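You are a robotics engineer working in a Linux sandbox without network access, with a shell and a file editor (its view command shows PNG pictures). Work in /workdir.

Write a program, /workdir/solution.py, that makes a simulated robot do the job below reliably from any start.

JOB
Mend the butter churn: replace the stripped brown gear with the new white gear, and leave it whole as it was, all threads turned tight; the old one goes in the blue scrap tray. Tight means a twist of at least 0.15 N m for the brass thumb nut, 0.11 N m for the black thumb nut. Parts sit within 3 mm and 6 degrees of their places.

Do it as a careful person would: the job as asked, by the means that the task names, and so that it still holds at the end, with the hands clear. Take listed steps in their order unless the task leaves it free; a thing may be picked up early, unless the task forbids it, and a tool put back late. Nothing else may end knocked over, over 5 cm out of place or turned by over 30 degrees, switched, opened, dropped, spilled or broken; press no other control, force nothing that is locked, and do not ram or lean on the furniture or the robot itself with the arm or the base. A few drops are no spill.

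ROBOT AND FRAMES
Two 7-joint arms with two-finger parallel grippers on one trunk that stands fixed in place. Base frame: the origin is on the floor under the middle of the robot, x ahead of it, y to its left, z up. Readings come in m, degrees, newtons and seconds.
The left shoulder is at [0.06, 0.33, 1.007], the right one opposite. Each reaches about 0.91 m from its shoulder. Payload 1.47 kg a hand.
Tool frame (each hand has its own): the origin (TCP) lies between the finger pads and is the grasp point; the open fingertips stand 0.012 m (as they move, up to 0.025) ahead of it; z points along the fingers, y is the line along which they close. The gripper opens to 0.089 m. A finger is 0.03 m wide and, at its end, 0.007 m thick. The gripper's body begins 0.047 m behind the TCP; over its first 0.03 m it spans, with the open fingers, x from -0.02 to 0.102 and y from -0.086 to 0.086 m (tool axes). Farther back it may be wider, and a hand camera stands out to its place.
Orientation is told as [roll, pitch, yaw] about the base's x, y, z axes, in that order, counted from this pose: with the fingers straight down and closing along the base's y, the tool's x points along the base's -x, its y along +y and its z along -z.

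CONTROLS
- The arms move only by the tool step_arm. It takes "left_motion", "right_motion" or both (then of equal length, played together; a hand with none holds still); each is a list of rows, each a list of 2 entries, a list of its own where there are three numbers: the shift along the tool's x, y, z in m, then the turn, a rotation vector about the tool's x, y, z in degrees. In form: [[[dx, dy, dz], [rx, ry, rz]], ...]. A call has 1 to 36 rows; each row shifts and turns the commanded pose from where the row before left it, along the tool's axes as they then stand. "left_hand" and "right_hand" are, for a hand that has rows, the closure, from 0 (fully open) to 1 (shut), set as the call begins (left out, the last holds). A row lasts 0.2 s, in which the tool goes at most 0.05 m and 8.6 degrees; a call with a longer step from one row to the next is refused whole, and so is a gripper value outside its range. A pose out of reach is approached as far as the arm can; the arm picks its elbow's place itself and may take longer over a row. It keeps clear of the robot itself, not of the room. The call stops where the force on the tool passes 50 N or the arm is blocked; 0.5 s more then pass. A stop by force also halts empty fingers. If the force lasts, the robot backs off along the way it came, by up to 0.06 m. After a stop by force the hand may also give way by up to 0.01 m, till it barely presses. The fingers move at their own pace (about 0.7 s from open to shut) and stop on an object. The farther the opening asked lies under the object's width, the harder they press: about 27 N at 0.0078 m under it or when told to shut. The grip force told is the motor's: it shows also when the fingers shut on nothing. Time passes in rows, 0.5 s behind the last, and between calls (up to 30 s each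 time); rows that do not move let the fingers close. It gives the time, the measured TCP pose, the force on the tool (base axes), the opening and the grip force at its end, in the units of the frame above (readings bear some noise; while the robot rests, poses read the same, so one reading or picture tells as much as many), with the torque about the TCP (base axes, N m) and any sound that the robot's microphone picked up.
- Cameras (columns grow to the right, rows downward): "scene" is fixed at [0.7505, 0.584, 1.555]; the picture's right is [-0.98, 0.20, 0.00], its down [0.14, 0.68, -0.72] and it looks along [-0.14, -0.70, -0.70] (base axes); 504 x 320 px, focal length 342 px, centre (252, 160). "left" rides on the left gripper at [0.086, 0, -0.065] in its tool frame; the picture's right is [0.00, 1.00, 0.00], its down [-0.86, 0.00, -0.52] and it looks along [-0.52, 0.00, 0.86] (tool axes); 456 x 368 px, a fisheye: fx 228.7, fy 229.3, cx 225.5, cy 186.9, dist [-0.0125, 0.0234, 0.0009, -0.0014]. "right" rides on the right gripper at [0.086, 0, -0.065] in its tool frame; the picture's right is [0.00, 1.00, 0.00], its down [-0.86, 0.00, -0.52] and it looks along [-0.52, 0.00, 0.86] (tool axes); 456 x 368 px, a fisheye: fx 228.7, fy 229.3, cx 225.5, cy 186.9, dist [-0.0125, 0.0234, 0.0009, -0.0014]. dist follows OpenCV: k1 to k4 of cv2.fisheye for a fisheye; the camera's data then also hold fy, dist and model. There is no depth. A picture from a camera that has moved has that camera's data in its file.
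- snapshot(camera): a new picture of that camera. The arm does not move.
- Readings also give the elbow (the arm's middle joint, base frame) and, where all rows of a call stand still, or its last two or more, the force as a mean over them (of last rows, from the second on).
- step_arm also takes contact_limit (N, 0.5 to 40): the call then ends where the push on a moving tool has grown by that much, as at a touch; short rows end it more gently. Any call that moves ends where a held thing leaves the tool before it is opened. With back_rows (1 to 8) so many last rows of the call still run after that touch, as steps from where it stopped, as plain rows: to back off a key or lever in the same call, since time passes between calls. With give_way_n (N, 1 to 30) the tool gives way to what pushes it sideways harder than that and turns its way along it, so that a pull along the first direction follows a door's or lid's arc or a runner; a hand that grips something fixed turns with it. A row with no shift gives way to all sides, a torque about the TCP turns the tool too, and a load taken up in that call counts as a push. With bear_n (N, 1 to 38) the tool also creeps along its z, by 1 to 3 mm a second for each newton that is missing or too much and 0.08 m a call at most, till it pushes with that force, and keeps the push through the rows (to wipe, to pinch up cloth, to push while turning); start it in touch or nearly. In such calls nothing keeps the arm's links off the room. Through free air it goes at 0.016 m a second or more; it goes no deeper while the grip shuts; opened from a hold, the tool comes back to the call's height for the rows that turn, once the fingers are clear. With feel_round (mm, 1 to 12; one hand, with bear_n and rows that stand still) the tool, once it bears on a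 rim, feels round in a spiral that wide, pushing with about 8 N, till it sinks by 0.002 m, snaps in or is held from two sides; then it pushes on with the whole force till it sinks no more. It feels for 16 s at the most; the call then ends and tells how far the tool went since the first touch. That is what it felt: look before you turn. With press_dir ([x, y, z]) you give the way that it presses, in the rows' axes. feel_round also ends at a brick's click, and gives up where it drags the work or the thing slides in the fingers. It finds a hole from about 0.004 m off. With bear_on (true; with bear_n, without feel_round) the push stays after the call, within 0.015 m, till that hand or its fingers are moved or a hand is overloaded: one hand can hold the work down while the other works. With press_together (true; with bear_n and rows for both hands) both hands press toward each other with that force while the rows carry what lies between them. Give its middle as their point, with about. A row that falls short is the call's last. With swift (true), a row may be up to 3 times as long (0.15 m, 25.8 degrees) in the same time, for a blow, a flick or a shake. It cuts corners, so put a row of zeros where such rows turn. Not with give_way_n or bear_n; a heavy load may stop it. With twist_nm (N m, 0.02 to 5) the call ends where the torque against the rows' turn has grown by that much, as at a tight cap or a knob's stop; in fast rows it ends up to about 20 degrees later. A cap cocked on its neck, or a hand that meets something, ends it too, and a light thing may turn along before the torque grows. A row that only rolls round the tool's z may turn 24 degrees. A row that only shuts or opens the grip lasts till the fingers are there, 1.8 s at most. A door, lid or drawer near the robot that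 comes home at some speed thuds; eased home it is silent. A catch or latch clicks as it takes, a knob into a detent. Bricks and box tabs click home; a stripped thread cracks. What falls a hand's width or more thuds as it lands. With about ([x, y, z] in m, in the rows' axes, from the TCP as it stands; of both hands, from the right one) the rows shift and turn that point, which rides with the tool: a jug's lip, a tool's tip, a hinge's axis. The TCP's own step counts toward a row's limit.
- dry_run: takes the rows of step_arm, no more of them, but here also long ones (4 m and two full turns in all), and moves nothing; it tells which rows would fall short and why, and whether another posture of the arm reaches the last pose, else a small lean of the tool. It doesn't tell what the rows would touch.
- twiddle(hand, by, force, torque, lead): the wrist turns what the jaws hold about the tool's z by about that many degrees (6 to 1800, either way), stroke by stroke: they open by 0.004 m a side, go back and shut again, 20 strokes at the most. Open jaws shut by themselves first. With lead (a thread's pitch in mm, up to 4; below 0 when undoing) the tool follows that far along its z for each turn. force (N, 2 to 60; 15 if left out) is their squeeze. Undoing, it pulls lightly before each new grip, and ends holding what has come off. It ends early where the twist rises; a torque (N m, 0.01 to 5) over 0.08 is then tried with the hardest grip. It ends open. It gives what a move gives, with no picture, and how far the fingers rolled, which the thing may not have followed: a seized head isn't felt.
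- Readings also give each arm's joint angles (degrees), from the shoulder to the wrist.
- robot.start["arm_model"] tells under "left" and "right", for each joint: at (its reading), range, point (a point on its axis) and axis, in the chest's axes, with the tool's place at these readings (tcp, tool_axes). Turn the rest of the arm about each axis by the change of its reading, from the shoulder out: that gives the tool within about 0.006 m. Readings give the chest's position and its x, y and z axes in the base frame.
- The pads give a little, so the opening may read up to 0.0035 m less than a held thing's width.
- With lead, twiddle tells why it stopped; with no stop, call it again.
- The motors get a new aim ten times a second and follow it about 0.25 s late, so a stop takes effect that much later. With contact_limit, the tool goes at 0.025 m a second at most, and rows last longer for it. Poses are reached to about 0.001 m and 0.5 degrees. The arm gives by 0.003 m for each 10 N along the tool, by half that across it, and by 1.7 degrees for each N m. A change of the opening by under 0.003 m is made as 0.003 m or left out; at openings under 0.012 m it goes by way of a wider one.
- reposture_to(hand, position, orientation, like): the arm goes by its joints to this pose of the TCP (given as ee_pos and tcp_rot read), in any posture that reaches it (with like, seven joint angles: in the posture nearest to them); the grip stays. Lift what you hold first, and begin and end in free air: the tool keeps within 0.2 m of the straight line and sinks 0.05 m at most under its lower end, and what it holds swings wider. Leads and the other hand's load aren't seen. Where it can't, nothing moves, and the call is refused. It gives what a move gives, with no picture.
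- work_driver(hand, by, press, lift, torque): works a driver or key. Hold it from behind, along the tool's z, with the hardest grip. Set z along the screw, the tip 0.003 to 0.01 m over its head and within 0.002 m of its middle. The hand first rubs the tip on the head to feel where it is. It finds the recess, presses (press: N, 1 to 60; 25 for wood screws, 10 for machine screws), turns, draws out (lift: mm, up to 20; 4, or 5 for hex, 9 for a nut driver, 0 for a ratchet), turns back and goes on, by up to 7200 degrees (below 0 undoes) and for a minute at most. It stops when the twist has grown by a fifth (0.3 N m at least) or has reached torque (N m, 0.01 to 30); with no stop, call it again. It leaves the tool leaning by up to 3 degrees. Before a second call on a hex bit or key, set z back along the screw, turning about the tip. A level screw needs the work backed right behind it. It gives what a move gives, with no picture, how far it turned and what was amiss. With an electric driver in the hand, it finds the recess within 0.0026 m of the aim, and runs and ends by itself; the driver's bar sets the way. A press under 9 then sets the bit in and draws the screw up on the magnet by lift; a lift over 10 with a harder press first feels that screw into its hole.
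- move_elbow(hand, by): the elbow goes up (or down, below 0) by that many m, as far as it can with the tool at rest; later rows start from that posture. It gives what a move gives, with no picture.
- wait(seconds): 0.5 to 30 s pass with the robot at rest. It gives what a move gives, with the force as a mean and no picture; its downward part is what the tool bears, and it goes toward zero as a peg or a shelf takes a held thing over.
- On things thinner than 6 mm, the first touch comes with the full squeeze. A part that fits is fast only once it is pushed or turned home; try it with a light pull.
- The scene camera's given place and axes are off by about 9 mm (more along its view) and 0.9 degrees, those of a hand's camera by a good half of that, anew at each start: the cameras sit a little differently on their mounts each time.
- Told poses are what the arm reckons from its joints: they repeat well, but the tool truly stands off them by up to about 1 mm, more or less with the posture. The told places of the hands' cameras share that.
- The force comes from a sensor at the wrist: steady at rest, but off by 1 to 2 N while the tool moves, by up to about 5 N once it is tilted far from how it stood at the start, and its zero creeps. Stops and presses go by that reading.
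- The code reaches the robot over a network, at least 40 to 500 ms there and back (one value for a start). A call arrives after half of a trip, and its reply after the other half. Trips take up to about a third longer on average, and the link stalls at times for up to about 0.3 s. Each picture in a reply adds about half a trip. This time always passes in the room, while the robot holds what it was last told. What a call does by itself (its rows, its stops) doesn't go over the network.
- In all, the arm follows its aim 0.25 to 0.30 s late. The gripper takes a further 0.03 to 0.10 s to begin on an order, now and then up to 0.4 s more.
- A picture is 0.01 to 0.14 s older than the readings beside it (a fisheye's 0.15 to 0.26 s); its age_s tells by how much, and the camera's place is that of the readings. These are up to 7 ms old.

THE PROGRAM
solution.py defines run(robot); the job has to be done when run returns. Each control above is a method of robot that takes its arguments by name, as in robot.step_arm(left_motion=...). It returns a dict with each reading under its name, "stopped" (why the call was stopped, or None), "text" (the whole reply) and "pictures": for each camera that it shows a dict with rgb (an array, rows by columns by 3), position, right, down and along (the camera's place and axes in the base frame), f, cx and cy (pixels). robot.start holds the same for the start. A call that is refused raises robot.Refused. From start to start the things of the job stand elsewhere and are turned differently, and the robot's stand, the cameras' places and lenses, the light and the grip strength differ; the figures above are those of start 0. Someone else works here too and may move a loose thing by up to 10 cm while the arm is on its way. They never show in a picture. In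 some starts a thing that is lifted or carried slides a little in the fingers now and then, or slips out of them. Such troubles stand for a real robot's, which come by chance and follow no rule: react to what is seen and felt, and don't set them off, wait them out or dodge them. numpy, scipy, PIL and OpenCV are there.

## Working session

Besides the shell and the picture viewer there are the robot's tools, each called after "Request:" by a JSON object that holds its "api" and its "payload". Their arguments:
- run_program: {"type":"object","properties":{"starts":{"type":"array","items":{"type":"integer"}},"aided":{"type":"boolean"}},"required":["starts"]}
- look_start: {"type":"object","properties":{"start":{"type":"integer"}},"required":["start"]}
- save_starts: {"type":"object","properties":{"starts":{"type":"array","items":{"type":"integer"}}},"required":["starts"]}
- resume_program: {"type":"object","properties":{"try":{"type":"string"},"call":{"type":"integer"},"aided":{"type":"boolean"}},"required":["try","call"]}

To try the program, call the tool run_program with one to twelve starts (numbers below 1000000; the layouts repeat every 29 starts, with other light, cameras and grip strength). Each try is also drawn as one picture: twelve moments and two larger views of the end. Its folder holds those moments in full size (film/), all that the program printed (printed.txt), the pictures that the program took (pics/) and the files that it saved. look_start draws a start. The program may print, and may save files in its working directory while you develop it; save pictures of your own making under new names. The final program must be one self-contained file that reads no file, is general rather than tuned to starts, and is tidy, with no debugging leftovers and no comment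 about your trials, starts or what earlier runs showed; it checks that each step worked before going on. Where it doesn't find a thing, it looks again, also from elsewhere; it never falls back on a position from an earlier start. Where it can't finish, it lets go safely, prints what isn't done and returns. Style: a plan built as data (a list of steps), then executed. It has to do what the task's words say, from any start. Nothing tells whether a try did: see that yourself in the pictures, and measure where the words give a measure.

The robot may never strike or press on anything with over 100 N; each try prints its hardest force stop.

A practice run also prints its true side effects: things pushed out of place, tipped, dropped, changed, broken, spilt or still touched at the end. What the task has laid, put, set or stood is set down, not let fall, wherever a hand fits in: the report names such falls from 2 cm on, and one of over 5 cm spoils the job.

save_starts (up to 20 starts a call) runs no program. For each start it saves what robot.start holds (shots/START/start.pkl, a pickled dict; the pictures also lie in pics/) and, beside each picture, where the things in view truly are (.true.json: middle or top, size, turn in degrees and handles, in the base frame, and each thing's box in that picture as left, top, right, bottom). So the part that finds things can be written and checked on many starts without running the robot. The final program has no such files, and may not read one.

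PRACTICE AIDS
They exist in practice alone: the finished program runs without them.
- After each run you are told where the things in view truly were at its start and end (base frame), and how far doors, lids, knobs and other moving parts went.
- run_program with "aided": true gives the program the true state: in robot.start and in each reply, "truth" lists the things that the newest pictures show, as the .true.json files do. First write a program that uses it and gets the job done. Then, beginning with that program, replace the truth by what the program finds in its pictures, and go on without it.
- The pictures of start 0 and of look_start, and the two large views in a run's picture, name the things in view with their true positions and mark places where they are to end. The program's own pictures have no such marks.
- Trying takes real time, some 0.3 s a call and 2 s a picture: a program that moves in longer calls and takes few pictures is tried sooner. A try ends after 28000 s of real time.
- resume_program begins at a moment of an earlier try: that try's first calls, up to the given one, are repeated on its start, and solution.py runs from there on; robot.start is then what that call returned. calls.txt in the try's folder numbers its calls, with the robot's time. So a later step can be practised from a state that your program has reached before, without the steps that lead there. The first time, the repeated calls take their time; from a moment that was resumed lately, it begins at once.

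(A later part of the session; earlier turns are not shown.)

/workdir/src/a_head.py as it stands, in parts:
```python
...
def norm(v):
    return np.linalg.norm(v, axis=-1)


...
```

```bash
cd /workdir && cat dev/kin.py dev/base.py dev/lib.py dev/mont.py; cat shots/0/pics/*scene*.true.json | head -150; ls shots/0/pics
```

```text
import numpy as np
from scipy.spatial.transform import Rotation as Rot
from scipy.optimize import least_squares
class Arm:
    def __init__(s,m,chest):
        s.at=np.radians(m['at']); s.rng=np.radians(m['range']); s.pt=np.array(m['point']); s.ax=np.array(m['axis']); s.ax/=np.linalg.norm(s.ax,axis=1)[:,None]
        s.tcp=np.array(m['tcp']); s.R=np.array(m['tool_axes']).T; s.chest=np.array(chest)
    def fk(s,q,pts=False):
        R=np.eye(3); t=np.zeros(3); P=[]
        Rs=Rot.from_rotvec(s.ax*(q-s.at)[:,None]).as_matrix()
        for i in range(7):
            P.append(R@s.pt[i]+t+s.chest)
            t=R@(s.pt[i]-Rs[i]@s.pt[i])+t; R=R@Rs[i]
        if pts: return np.array(P)
        return R@s.tcp+t+s.chest, R@s.R
    def ik(s,p,R,q0,w=1e-3):
        def f(q):
            a,b=s.fk(q)
            return np.r_[a-p,0.2*Rot.from_matrix(b.T@R).as_rotvec(),w*(q-q0)]
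        r=least_squares(f,np.clip(q0,s.rng[:,0]+0.06,s.rng[:,1]-0.06),bounds=(s.rng[:,0]+0.05,s.rng[:,1]-0.05))
        return r.x,np.linalg.norm(r.fun[:6])
import numpy as np, cv2, pickle
from scipy.spatial.transform import Rotation as Rot
R0=np.diag([-1.,1,-1])
def rpy(r,p,y): return Rot.from_euler('xyz',[r,p,y],degrees=True).as_matrix()@R0
CAMP=np.array([0.086,0,-0.065]); CAMA=np.array([-0.5174,0,0.8557])
class B:
    def __init__(s,robot):
        s.r=robot; s.last=robot.start; s.n=0
    def pose(s,h):
        return np.array(s.last[h+'_ee_pos']), rpy(*s.last[h+'_tcp_rot'])
    def rows(s,h,p,R,step=0.04,ang=8.0,start=None):
        p0,Ra=start or s.pose(h)
        rv=Rot.from_matrix(Ra.T@R).as_rotvec()
        n=int(max(1,np.ceil(np.linalg.norm(p-p0)/step),np.ceil(np.degrees(np.linalg.norm(rv))/ang)))
        out=[]
        for i in range(n):
            Ri=Ra@Rot.from_rotvec(rv*i/n).as_matrix()
            out.append([list(map(float,Ri.T@(p-p0)/n)),list(map(float,np.degrees(rv/n)))])
        return out
    def call(s,name,show=True,**k):
        r=getattr(s.r,name)(**k)
        if 'time' in r: s.last=r
        if show: print('>>',name,{a:(b if 'motion' not in a else len(b)) for a,b in k.items()}); s.show(r,k.get('hand') or ('left' if 'left_motion' in k else 'right'))
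        return r
    def show(s,r,h):
        o='left' if h=='right' else 'right'
        print('   '+' | '.join(l.replace(h+'_','') for l in r['text'].split('\n') if not l.startswith(o) and not l.startswith('chest') and 'elbow' not in l))
    def go(s,h,p,R,step=0.04,ang=8.0,show=True,**k):
        rows=s.rows(h,np.array(p,float),R,step,ang)
        while rows:
            r=s.call('step_arm',show,**{h+'_motion':rows[:36]},**k); rows=rows[36:]
            if r['stopped']: break
        return r
    def grip(s,h,c,n=1):
        return s.call('step_arm',**{h+'_motion':[[[0,0,0],[0,0,0]]]*n,h+'_hand':c})
    def snap(s,cam,name):
        r=s.r.snapshot(camera=cam)
        p=r['pictures'][cam]
        pickle.dump(dict(pic=p,last={k:v for k,v in s.last.items() if k!='pictures'},truth=r.get('truth')),open(name+'.pkl','wb'))
        cv2.imwrite(name+'.png',p['rgb'][...,::-1])
        return r
    def view(s,h,target,dist,R,name):
        p=np.array(target)-R@(CAMA*dist+CAMP)
        s.go(h,p,R); return s.snap(h,name)
import numpy as np
from scipy.spatial.transform import Rotation as Rot
from scipy.optimize import least_squares
class Arm:
    def __init__(s,m,chest):
        s.at=np.radians(m['at']); s.rng=np.radians(m['range']); s.pt=np.array(m['point']); s.ax=np.array(m['axis']); s.ax/=np.linalg.norm(s.ax,axis=1)[:,None]
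        s.tcp=np.array(m['tcp']); s.R=np.array(m['tool_axes']).T; s.chest=np.array(chest)
    def fk(s,q,pts=False):
        R=np.eye(3); t=np.zeros(3); P=[]
        Rs=Rot.from_rotvec(s.ax*(q-s.at)[:,None]).as_matrix()
        for i in range(7):
            P.append(R@s.pt[i]+t+s.chest)
            t=R@(s.pt[i]-Rs[i]@s.pt[i])+t; R=R@Rs[i]
        if pts: return np.array(P)
        return R@s.tcp+t+s.chest, R@s.R
    def ik(s,p,R,q0,w=1e-3):
        def f(q):
            a,b=s.fk(q)
            return np.r_[a-p,0.2*Rot.from_matrix(b.T@R).as_rotvec(),w*(q-q0)]
        r=least_squares(f,np.clip(q0,s.rng[:,0]+0.06,s.rng[:,1]-0.06),bounds=(s.rng[:,0]+0.05,s.rng[:,1]-0.05))
        return r.x,np.linalg.norm(r.fun[:6])
import numpy as np, cv2, pickle
from scipy.spatial.transform import Rotation as Rot
R0=np.diag([-1.,1,-1])
def rpy(r,p,y): return Rot.from_euler('xyz',[r,p,y],degrees=True).as_matrix()@R0
CAMP=np.array([0.086,0,-0.065]); CAMA=np.array([-0.5174,0,0.8557])
class B:
    def __init__(s,robot):
        s.r=robot; s.last=robot.start; s.n=0
    def pose(s,h):
        return np.array(s.last[h+'_ee_pos']), rpy(*s.last[h+'_tcp_rot'])
    def rows(s,h,p,R,step=0.04,ang=8.0,start=None):
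        p0,Ra=start or s.pose(h)
        rv=Rot.from_matrix(Ra.T@R).as_rotvec()
        n=int(max(1,np.ceil(np.linalg.norm(p-p0)/step),np.ceil(np.degrees(np.linalg.norm(rv))/ang)))
        out=[]
        for i in range(n):
            Ri=Ra@Rot.from_rotvec(rv*i/n).as_matrix()
            out.append([list(map(float,Ri.T@(p-p0)/n)),list(map(float,np.degrees(rv/n)))])
        return out
    def call(s,name,show=True,**k):
        r=getattr(s.r,name)(**k)
        if 'time' in r: s.last=r
        if show: print('>>',name,{a:(b if 'motion' not in a else len(b)) for a,b in k.items()}); s.show(r,k.get('hand') or ('left' if 'left_motion' in k else 'right'))
        return r
    def show(s,r,h):
        o='left' if h=='right' else 'right'
        print('   '+' | '.join(l.replace(h+'_','') for l in r['text'].split('\n') if not l.startswith(o) and not l.startswith('chest') and 'elbow' not in l))
    def go(s,h,p,R,step=0.04,ang=8.0,show=True,**k):
        rows=s.rows(h,np.array(p,float),R,step,ang)
        while rows:
            r=s.call('step_arm',show,**{h+'_motion':rows[:36]},**k); rows=rows[36:]
            if r['stopped']: break
        return r
    def grip(s,h,c,n=1):
        return s.call('step_arm',**{h+'_motion':[[[0,0,0],[0,0,0]]]*n,h+'_hand':c})
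    def snap(s,cam,name):
        r=s.r.snapshot(camera=cam)
        p=r['pictures'][cam]
        pickle.dump(dict(pic=p,last={k:v for k,v in s.last.items() if k!='pictures'},truth=r.get('truth')),open(name+'.pkl','wb'))
        cv2.imwrite(name+'.png',p['rgb'][...,::-1])
        return r
    def view(s,h,target,dist,R,name):
        p=np.array(target)-R@(CAMA*dist+CAMP)
        s.go(h,p,R); return s.snap(h,name)
def rp(R): return list(map(float,Rot.from_matrix(R@R0).as_euler('xyz',degrees=True)))
def repost(b,h,p,R):
    A=Arm(b.r.start['arm_model'][h] if 'arm_model' in b.r.start else pickle.load(open('/workdir/shots/0/start.pkl','rb'))['arm_model'][h],b.last['chest position'])
    q,e=A.ik(np.array(p),R,np.radians([0,20,0,110,0,90,0]))
    return b.call('reposture_to',hand=h,position=list(map(float,p)),orientation=rp(R),like=list(map(float,np.degrees(q))))
def truth(r):
    for t in r.get('truth') or []:
        if 'centre' in t: print('      T',t['name'],t['centre'],t['yaw'],t['tilt'])
def _show(s,r,h):
    o='left' if h=='right' else 'right'
    out=[]
    for l in r['text'].split('\n'):
        if l.startswith(o) or l.startswith('chest') or 'elbow' in l[:12] or 'joint angles' in l or 'joints allow' in l: continue
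        out.append(l.replace(h+'_','').replace('gripper_width','w').replace('ee_pos','p').replace('tcp_rot','r').replace('ft_torque','tq').replace('grip_force','gf').replace('; the commanded pose now lies on the row\'s line, as far along as the tool got','').replace('the force on the tool changed by as much as was asked','touch'))
    print('   '+' | '.join(out).replace(', ',' '))
B.show=_show
def tp(r,n):
    l=[t for t in r['truth'] if t['name']==n]
    return (l[0]['centre'],l[0]['yaw'],l[0]['tilt']) if l else None
Z=[[0,0,0],[0,0,0]]
def fine(b,h,p,R):
    p=np.array(p,float)
    b.go(h,p+[0,0,0.008],R,show=False)
    b.go(h,p+[0,0,0.004],R,step=0.002,show=False)
    b.go(h,p,R,step=0.002,show=False)
import sys,cv2,numpy as np
# mont.py out scale cols files...
out,sc,cols=sys.argv[1],float(sys.argv[2]),int(sys.argv[3])
ims=[]
for f in sys.argv[4:]:
    crop=None
    if '@' in f: f,c=f.split('@'); crop=list(map(int,c.split(',')))
    im=cv2.imread(f)
    if crop: im=im[crop[1]:crop[3],crop[0]:crop[2]]
    im=cv2.resize(im,None,fx=sc,fy=sc,interpolation=cv2.INTER_CUBIC)
    cv2.putText(im,f.split('/')[-1][:-4],(3,14),0,0.5,(0,255,255),1)
    ims.append(im)
h=max(i.shape[0] for i in ims); w=max(i.shape[1] for i in ims)
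W=np.zeros((h*((len(ims)+cols-1)//cols),w*cols,3),np.uint8)
for k,i in enumerate(ims): W[k//cols*h:k//cols*h+i.shape[0],k%cols*w:k%cols*w+i.shape[1]]=i
cv2.imwrite(out,W)
{"time_s": 0.0, "things": [{"name": "butter churn", "centre": [0.626, -0.189, 0.855], "size": [0.187, 0.116, 0.23], "yaw": -106.0, "tilt": 0, "foot_top_z": [0.74, 0.97], "box": [229, 119, 265, 179]}, {"name": "new white gear", "centre": [0.843, 0.022, 0.77], "size": [0.047, 0.047, 0.06], "yaw": 73.0, "tilt": 0, "foot_top_z": [0.74, 0.8], "box": [176, 224, 194, 245]}, {"name": "gear cover", "centre": [0.615, -0.227, 0.917], "size": [0.108, 0.058, 0.01], "yaw": -106.0, "tilt": 0, "foot_top_z": [0.912, 0.922], "box": [236, 113, 258, 138]}, {"name": "churn crank", "centre": [0.6, -0.281, 0.963], "size": [0.092, 0.03, 0.045], "yaw": -106.0, "tilt": 3, "foot_top_z": [0.939, 0.988], "box": [243, 88, 253, 116]}, {"name": "brass thumb nut", "centre": [0.626, -0.19, 0.929], "size": [0.024, 0.024, 0.015], "yaw": -106.0, "tilt": 0, "foot_top_z": [0.922, 0.937], "box": [242, 125, 250, 134]}, {"name": "black thumb nut", "centre": [0.609, -0.251, 0.969], "size": [0.025, 0.025, 0.016], "yaw": -106.0, "tilt": 0, "foot_top_z": [0.961, 0.977], "box": [244, 102, 252, 111]}, {"name": "stripped brown gear", "centre": [0.609, -0.251, 0.93], "size": [0.047, 0.047, 0.06], "yaw": -106.0, "tilt": 0, "foot_top_z": [0.9, 0.96]}, {"name": "churn scrap", "top": [0.619, 0.16, 0.744], "size": [0.104, 0.084], "yaw": -95.0}, {"name": "blue scrap tray", "centre": [0.619, 0.16, 0.751], "size": [0.11, 0.09, 0.022], "yaw": -95.0, "tilt": 0, "foot_top_z": [0.74, 0.762], "box": [255, 244, 294, 288]}]}000_left.json
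000_left.png
000_left.true.json
000_right.json
000_right.png
000_right.true.json
000_scene.json
000_scene.png
000_scene.true.json
```

```bash
cd /workdir && ls runs/003_start0 runs/004_start0 runs/006_start0 runs/007_start0 runs/009_start0 runs/010_start0; python3 dev/mont.py /tmp/m1.png 1.3 3 runs/003_start0/v*.png runs/004_start0/a0.png
```

```text
runs/003_start0:
calls.txt
film
film.png
pics
printed.txt
solution.py
v0.pkl
v0.png
v1.pkl
v1.png
v2.pkl
v2.png
v3.pkl
v3.png
v4.pkl
v4.png

runs/004_start0:
a0.pkl
a0.png
a1.pkl
a1.png
a2.pkl
a2.png
a3.pkl
a3.png
calls.txt
f0.pkl
f0.png
f100.pkl
f100.png
f33.pkl
f33.png
f60.pkl
f60.png
f75.pkl
f75.png
film
film.png
pics
printed.txt
solution.py

runs/006_start0:
c0.pkl
c0.png
c1.pkl
c1.png
c2.pkl
c2.png
c3.pkl
c3.png
c4.pkl
c4.png
c5.pkl
c5.png
c6.pkl
c6.png
c7.pkl
c7.png
calls.txt
film
film.png
pics
printed.txt
solution.py

runs/007_start0:
calls.txt
d0.pkl
d0.png
d1.pkl
d1.png
d2.pkl
d2.png
d3.pkl
d3.png
d4.pkl
d4.png
d5.pkl
d5.png
d6.pkl
d6.png
film
film.png
pics
printed.txt
solution.py

runs/009_start0:
calls.txt
d10.pkl
d10.png
d11.pkl
d11.png
d5.pkl
d5.png
d6.pkl
d6.png
d7.pkl
d7.png
d8.pkl
d8.png
d9.pkl
d9.png
film
film.png
pics
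printed.txt
solution.py

runs/010_start0:
calls.txt
film
film.png
g.pkl
g.png
h0.pkl
h0.png
h1.pkl
h1.png
h2.pkl
h2.png
h3.pkl
h3.png
pics
printed.txt
solution.py
```

View /tmp/m1.png

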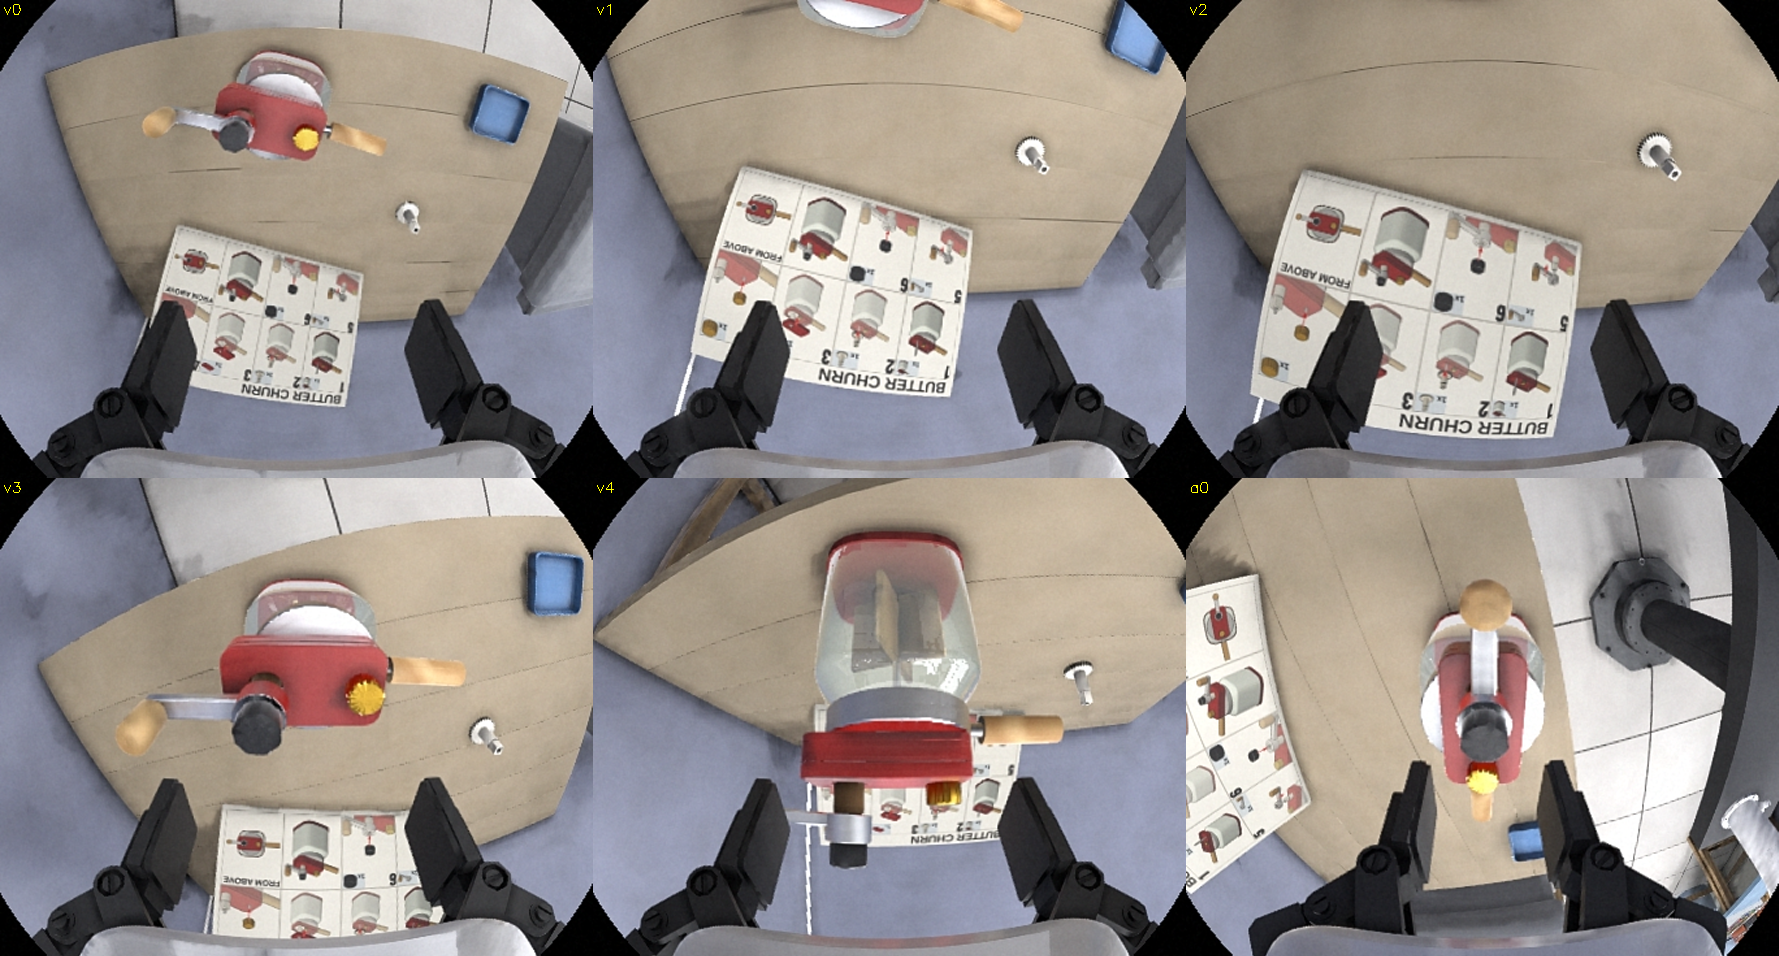

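```bash
cd /workdir && python3 dev/mont.py /tmp/m2.png 1.05 4 runs/007_start0/d[0-4].png runs/009_start0/d[5-9].png runs/009_start0/d1[01].png runs/010_start0/h*.png; python3 dev/mont.py /tmp/m3.png 0.78 5 $(for i in $(seq 0 28); do echo shots/$i/pics/000_scene.png; done)
```

```text
(no output)
```

View /tmp/m2.png

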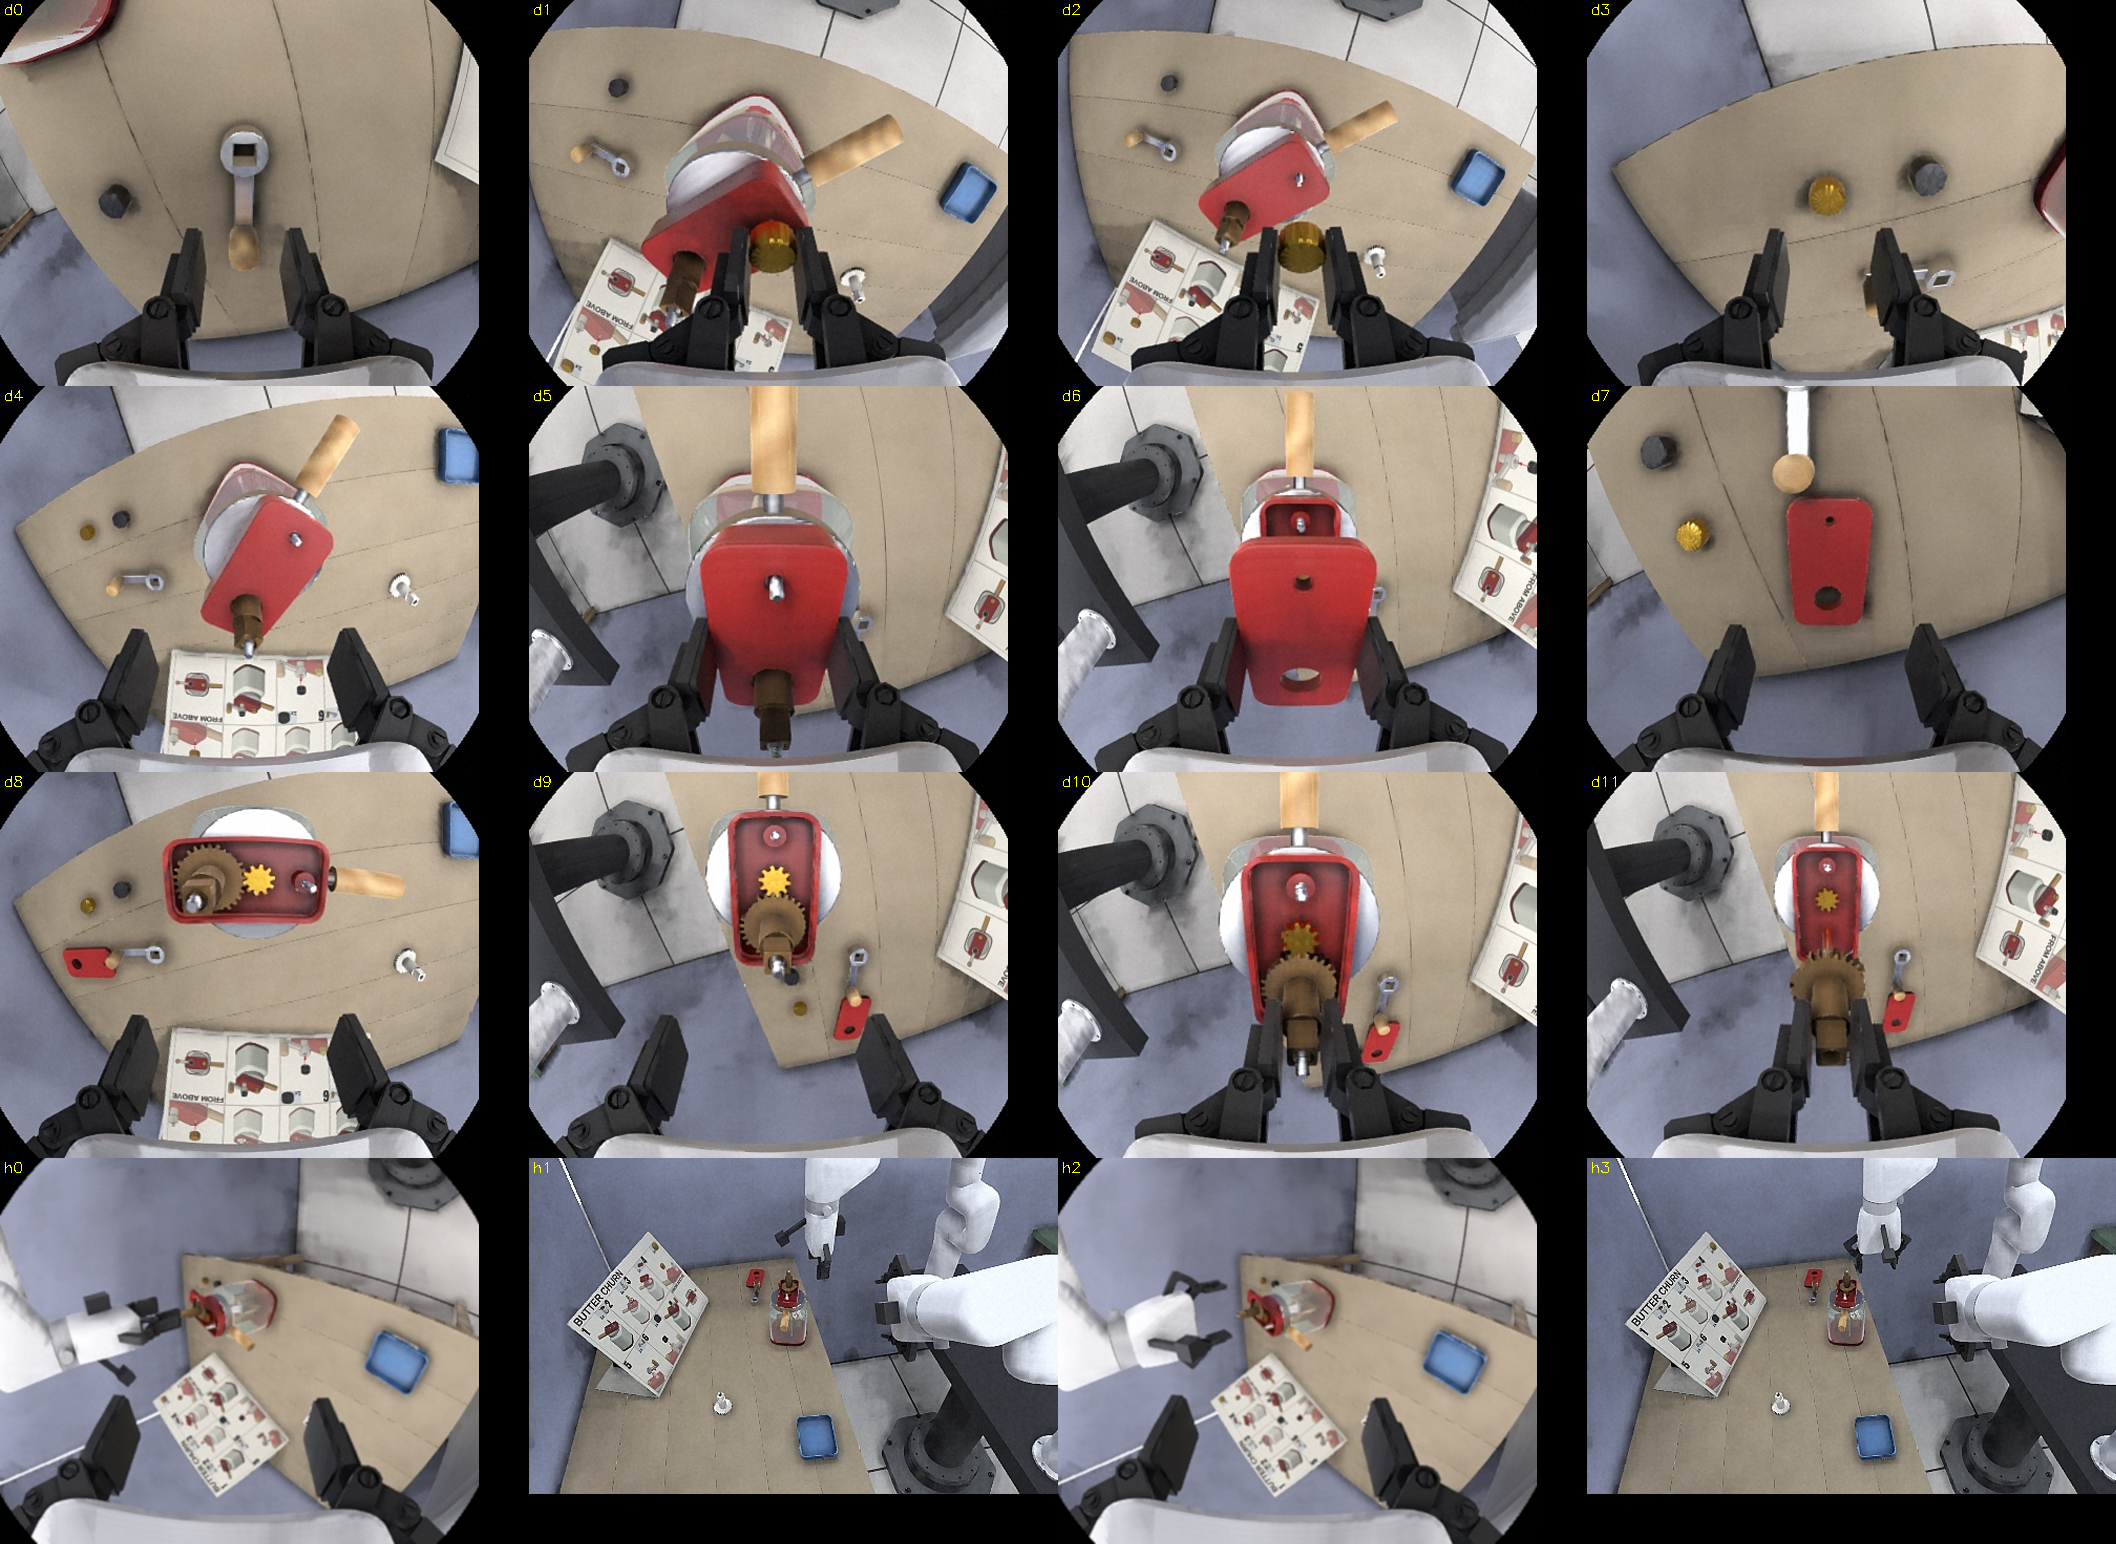

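View /tmp/m3.png

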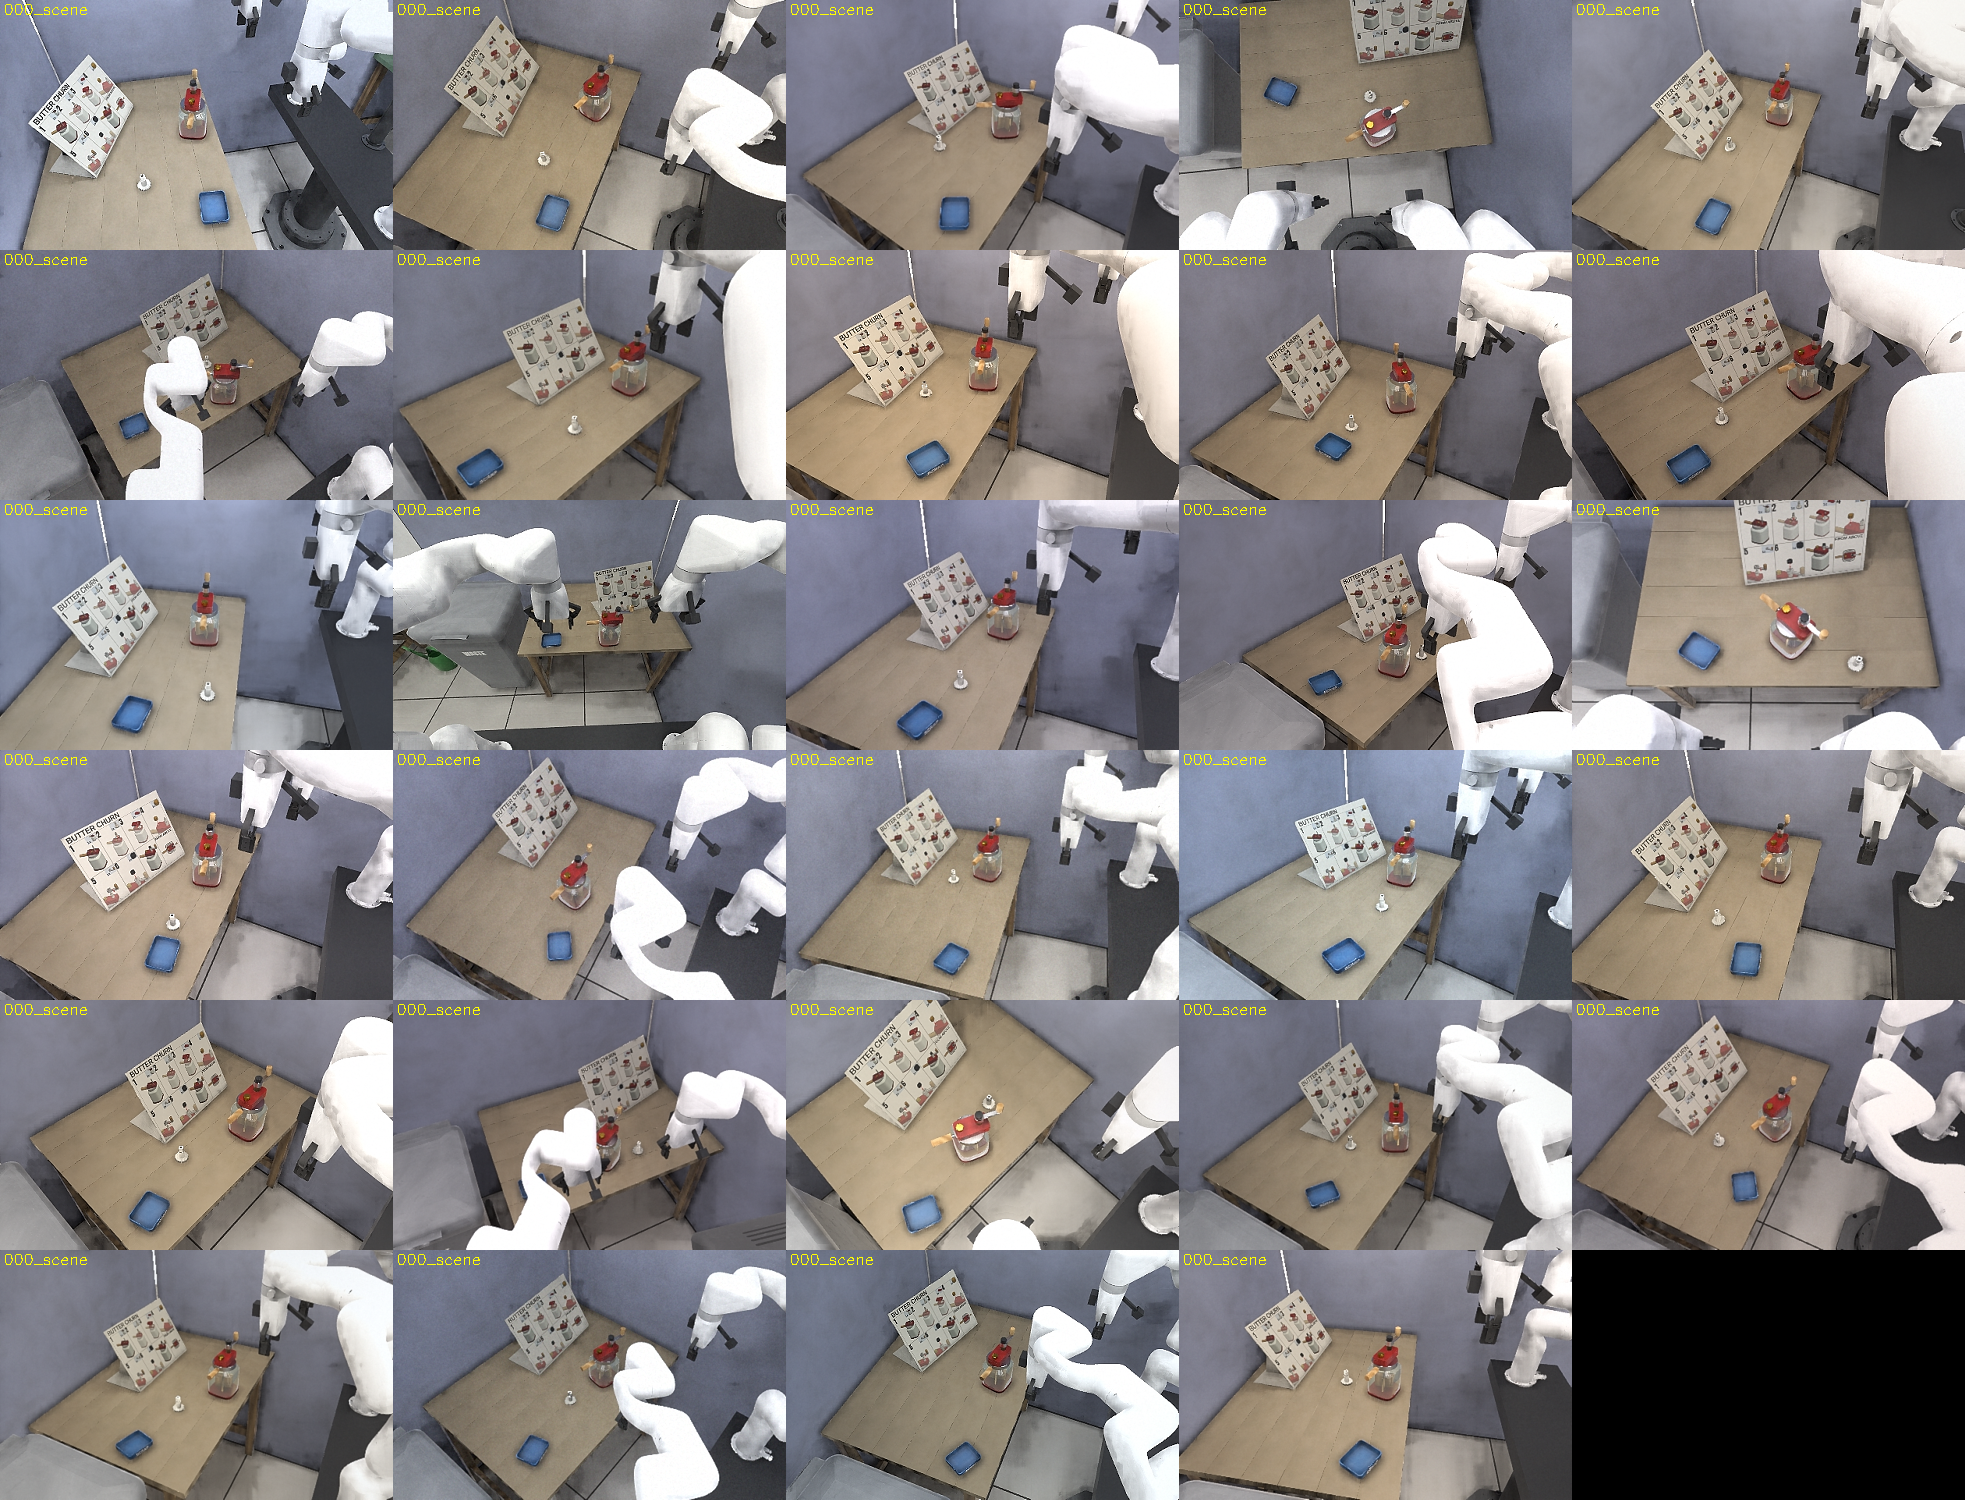

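```bash
cd /workdir && cat > dev/layouts.py <<'E'
import json,glob,pickle,numpy as np
def truth(i):
    T={}
    for f in glob.glob(f'/workdir/shots/{i}/pics/*.true.json'):
        for t in json.load(open(f))['things']: T.setdefault(t['name'],t)
    return T
if __name__=='__main__':
  for i in range(29):
    T=truth(i); s=pickle.load(open(f'/workdir/shots/{i}/start.pkl','rb'))
    g=lambda n:(T[n].get('centre') or T[n].get('top'))[:2]+[T[n]['yaw']] if n in T else None
    sh=np.array([0.06,-0.33]); sl=np.array([0.06,0.33])
    st=g('brass thumb nut') or g('butter churn'); ge=g('new white gear'); tr=g('churn scrap')
    d=lambda p,s: round(float(np.linalg.norm(np.array(p[:2])-s)),3) if p else None
    print(i,'stud',st,d(st,sh),'gear',ge,d(ge,sh),d(ge,sl),'tray',tr,d(tr,sh),d(tr,sl),'leaf',g('butter churn leaflet'),T.get('butter churn leaflet',{}).get('size'), s['chest position'])
E
python3 dev/layouts.py
```

```text
0 stud [0.626, -0.19, -106.0] 0.583 gear [0.843, 0.022, 73.0] 0.858 0.841 tray [0.619, 0.16, -95.0] 0.743 0.584 leaf None None [-0.0001, -0.0, 1.007]
1 stud [0.71, -0.175, -106.0] 0.668 gear [0.797, 0.103, -151.0] 0.855 0.771 tray [0.674, 0.277, -86.0] 0.863 0.616 leaf None None [0.0001, 0.0, 1.0071]
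2 stud [0.74, -0.331, -142.0] 0.68 gear [0.888, -0.11, -100.0] 0.857 0.938 tray [0.644, 0.11, -56.0] 0.731 0.624 leaf None None [-0.0002, 0.0001, 1.0071]
3 stud [0.604, -0.124, -67.0] 0.582 gear [0.754, -0.137, 127.0] 0.72 0.836 tray [0.807, 0.213, -118.0] 0.924 0.756 leaf None None [0.0001, -0.0, 1.007]
4 stud [0.669, -0.222, -89.0] 0.619 gear [0.802, 0.001, -166.0] 0.812 0.812 tray [0.706, 0.305, -90.0] 0.906 0.646 leaf None None [-0.0001, -0.0001, 1.0071]
5 stud [0.687, -0.194, -127.0] 0.642 gear [0.849, -0.252, -127.0] 0.793 0.98 tray [0.74, 0.189, -98.0] 0.855 0.694 leaf None None [0.0001, -0.0, 1.007]
6 stud [0.699, -0.198, -87.0] 0.652 gear [0.675, 0.093, -60.0] 0.746 0.659 tray [0.752, 0.402, -91.0] 1.007 0.696 leaf None None [0.0, -0.0002, 1.007]
7 stud [0.682, -0.21, -72.0] 0.633 gear [0.868, -0.075, 40.0] 0.847 0.904 tray [0.679, 0.186, -117.0] 0.806 0.636 leaf None None [0.0001, 0.0, 1.007]
8 stud [0.641, -0.105, -49.0] 0.623 gear [0.768, 0.092, 35.0] 0.824 0.747 tray [0.767, 0.219, 175.0] 0.895 0.716 leaf None None [-0.0, -0.0, 1.0068]
9 stud [0.69, -0.203, -102.0] 0.643 gear [0.784, 0.1, -91.0] 0.842 0.76 tray [0.71, 0.285, -95.0] 0.895 0.652 leaf None None [-0.0, -0.0002, 1.007]
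10 stud [0.67, -0.119, -84.0] 0.645 gear [0.612, 0.147, -83.0] 0.73 0.582 tray [0.822, 0.266, -96.0] 0.967 0.765 leaf None None [0.0001, 0.0001, 1.0069]
11 stud [0.605, -0.103, -87.0] 0.59 gear [0.731, -0.204, 178.0] 0.683 0.858 tray [0.602, 0.197, -85.0] 0.756 0.558 leaf None None [-0.0, -0.0001, 1.007]
12 stud [0.696, -0.319, -98.0] 0.636 gear [0.72, 0.01, 23.0] 0.742 0.733 tray [0.762, 0.192, -104.0] 0.875 0.715 leaf None None [-0.0001, 0.0, 1.0071]
13 stud [0.661, -0.05, -73.0] 0.663 gear [0.623, -0.21, -142.0] 0.576 0.78 tray [0.812, 0.171, -108.0] 0.904 0.769 leaf None None [0.0001, -0.0, 1.007]
14 stud [0.692, -0.166, -134.0] 0.653 gear [0.59, -0.391, -30.0] 0.533 0.895 tray [0.629, 0.104, -122.0] 0.716 0.612 leaf None None [0.0002, 0.0001, 1.0071]
15 stud [0.645, -0.142, -76.0] 0.614 gear [0.671, 0.094, -156.0] 0.744 0.655 tray [0.646, 0.209, -79.0] 0.796 0.598 leaf None None [0.0001, 0.0001, 1.007]
16 stud [0.689, -0.12, -102.0] 0.663 gear [0.749, -0.271, 83.0] 0.692 0.914 tray [0.625, 0.078, -58.0] 0.697 0.619 leaf None None [0.0001, -0.0001, 1.007]
17 stud [0.723, -0.167, -103.0] 0.683 gear [0.853, -0.109, 47.0] 0.823 0.906 tray [0.717, 0.314, -105.0] 0.92 0.657 leaf None None [0.0001, -0.0002, 1.0071]
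18 stud [0.692, -0.202, -83.0] 0.645 gear [0.665, -0.011, 115.0] 0.684 0.694 tray [0.638, 0.26, -108.0] 0.826 0.582 leaf None None [0.0, -0.0001, 1.0072]
19 stud [0.682, -0.248, -99.0] 0.627 gear [0.808, 0.037, 47.0] 0.833 0.803 tray [0.652, 0.159, -78.0] 0.768 0.616 leaf None None [-0.0001, -0.0002, 1.0069]
20 stud [0.69, -0.099, -87.0] 0.671 gear [0.776, 0.141, 130.0] 0.857 0.741 tray [0.695, 0.36, -75.0] 0.938 0.636 leaf None None [-0.0001, -0.0, 1.0069]
21 stud [0.67, -0.146, -60.0] 0.637 gear [0.666, -0.328, -135.0] 0.606 0.895 tray [0.677, 0.158, -93.0] 0.787 0.641 leaf None None [0.0001, -0.0001, 1.0069]
22 stud [0.679, -0.033, -113.0] 0.687 gear [0.737, -0.224, -172.0] 0.685 0.875 tray [0.606, 0.219, -111.0] 0.774 0.557 leaf None None [-0.0, -0.0001, 1.007]
23 stud [0.633, -0.098, -61.0] 0.618 gear [0.803, -0.01, -124.0] 0.809 0.817 tray [0.739, 0.267, -123.0] 0.904 0.682 leaf None None [0.0002, 0.0001, 1.0071]
24 stud [0.675, -0.024, -110.0] 0.687 gear [0.848, 0.102, 49.0] 0.899 0.82 tray [0.662, 0.239, -57.0] 0.828 0.609 leaf None None [0.0001, -0.0001, 1.0071]
25 stud [0.629, -0.141, -95.0] 0.6 gear [0.743, 0.023, -8.0] 0.769 0.749 tray [0.779, 0.281, -106.0] 0.944 0.721 leaf None None [-0.0002, -0.0001, 1.007]
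26 stud [0.724, -0.222, -101.0] 0.673 gear [0.745, -0.052, -133.0] 0.739 0.784 tray [0.692, 0.225, -75.0] 0.841 0.641 leaf None None [0.0002, 0.0001, 1.007]
27 stud [0.668, -0.202, -102.0] 0.621 gear [0.709, -0.418, 15.0] 0.655 0.99 tray [0.649, 0.173, -116.0] 0.775 0.61 leaf None None [-0.0001, -0.0001, 1.0071]
28 stud [0.641, -0.117, -111.0] 0.619 gear [0.794, -0.173, 41.0] 0.751 0.89 tray [0.651, 0.206, -117.0] 0.798 0.604 leaf None None [-0.0001, -0.0, 1.0069]
```

```bash
cd /workdir && cat > /tmp/rect.py <<'E'
import pickle,numpy as np,cv2,sys
def proj(p,X):
    d=X-np.array(p['position']); x,y,z=[d@np.array(p[k]) for k in('right','down','along')]
    z=np.where(z>0.01,z,1e-9)
    return (p['f']*x/z+p['cx']).astype('f4'),(p['f']*y/z+p['cy']).astype('f4')
ims=[]
for i in [0,3,13,16,22,24,14,2,10,20,8,23]:
    s=pickle.load(open(f'shots/{i}/start.pkl','rb')); p=s['pictures']['scene']
    row=[]
    for z in (0.0,0.74):
        xs=np.arange(1.4,0.0,-0.005); ys=np.arange(0.7,-0.9,-0.005)
        X=np.stack(np.broadcast_arrays(xs[:,None],ys[None],z),-1)
        u,v=proj(p,X); im=cv2.remap(np.ascontiguousarray(p['rgb'][...,::-1]),u,v,cv2.INTER_LINEAR)
        for y in (-0.4,-0.5,-0.6,-0.7): cv2.line(im,(int((0.7-y)/0.005),0),(int((0.7-y)/0.005),279),(0,255,0) if y==-0.5 else (0,160,160),1)
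        cv2.putText(im,f'{i} z{z}',(3,14),0,0.5,(0,255,255),1)
        row.append(im)
    ims.append(np.hstack(row))
cv2.imwrite('/tmp/m.png',np.vstack([np.hstack(ims[k:k+3]) for k in range(0,12,3)]))
p=s['pictures']['right']; print({k:v for k,v in p.items() if k!='rgb'})
E
python3 /tmp/rect.py; python3 dev/mont.py /tmp/m2.png 4 3 runs/003_start0/v4.png@110,170,330,310 runs/007_start0/d4.png@200,110,330,270 runs/009_start0/d8.png@150,50,330,160 runs/007_start0/d0.png@190,100,290,270 runs/009_start0/d5.png@190,140,290,240 runs/003_start0/v2.png@320,80,420,160
```

```text
{'position': array([ 0.2713, -0.158 ,  1.2416]), 'right': array([2.e-04, 1.e+00, 3.e-04]), 'down': array([ 8.564e-01, -4.000e-04,  5.165e-01]), 'along': array([ 5.165e-01,  2.000e-04, -8.564e-01]), 'f': 228.7, 'cx': 225.5, 'cy': 186.9, 'fy': 229.3, 'dist': array([-0.0125,  0.0234,  0.0009, -0.0014]), 'model': 'fisheye', 'age_s': 0.222}
```

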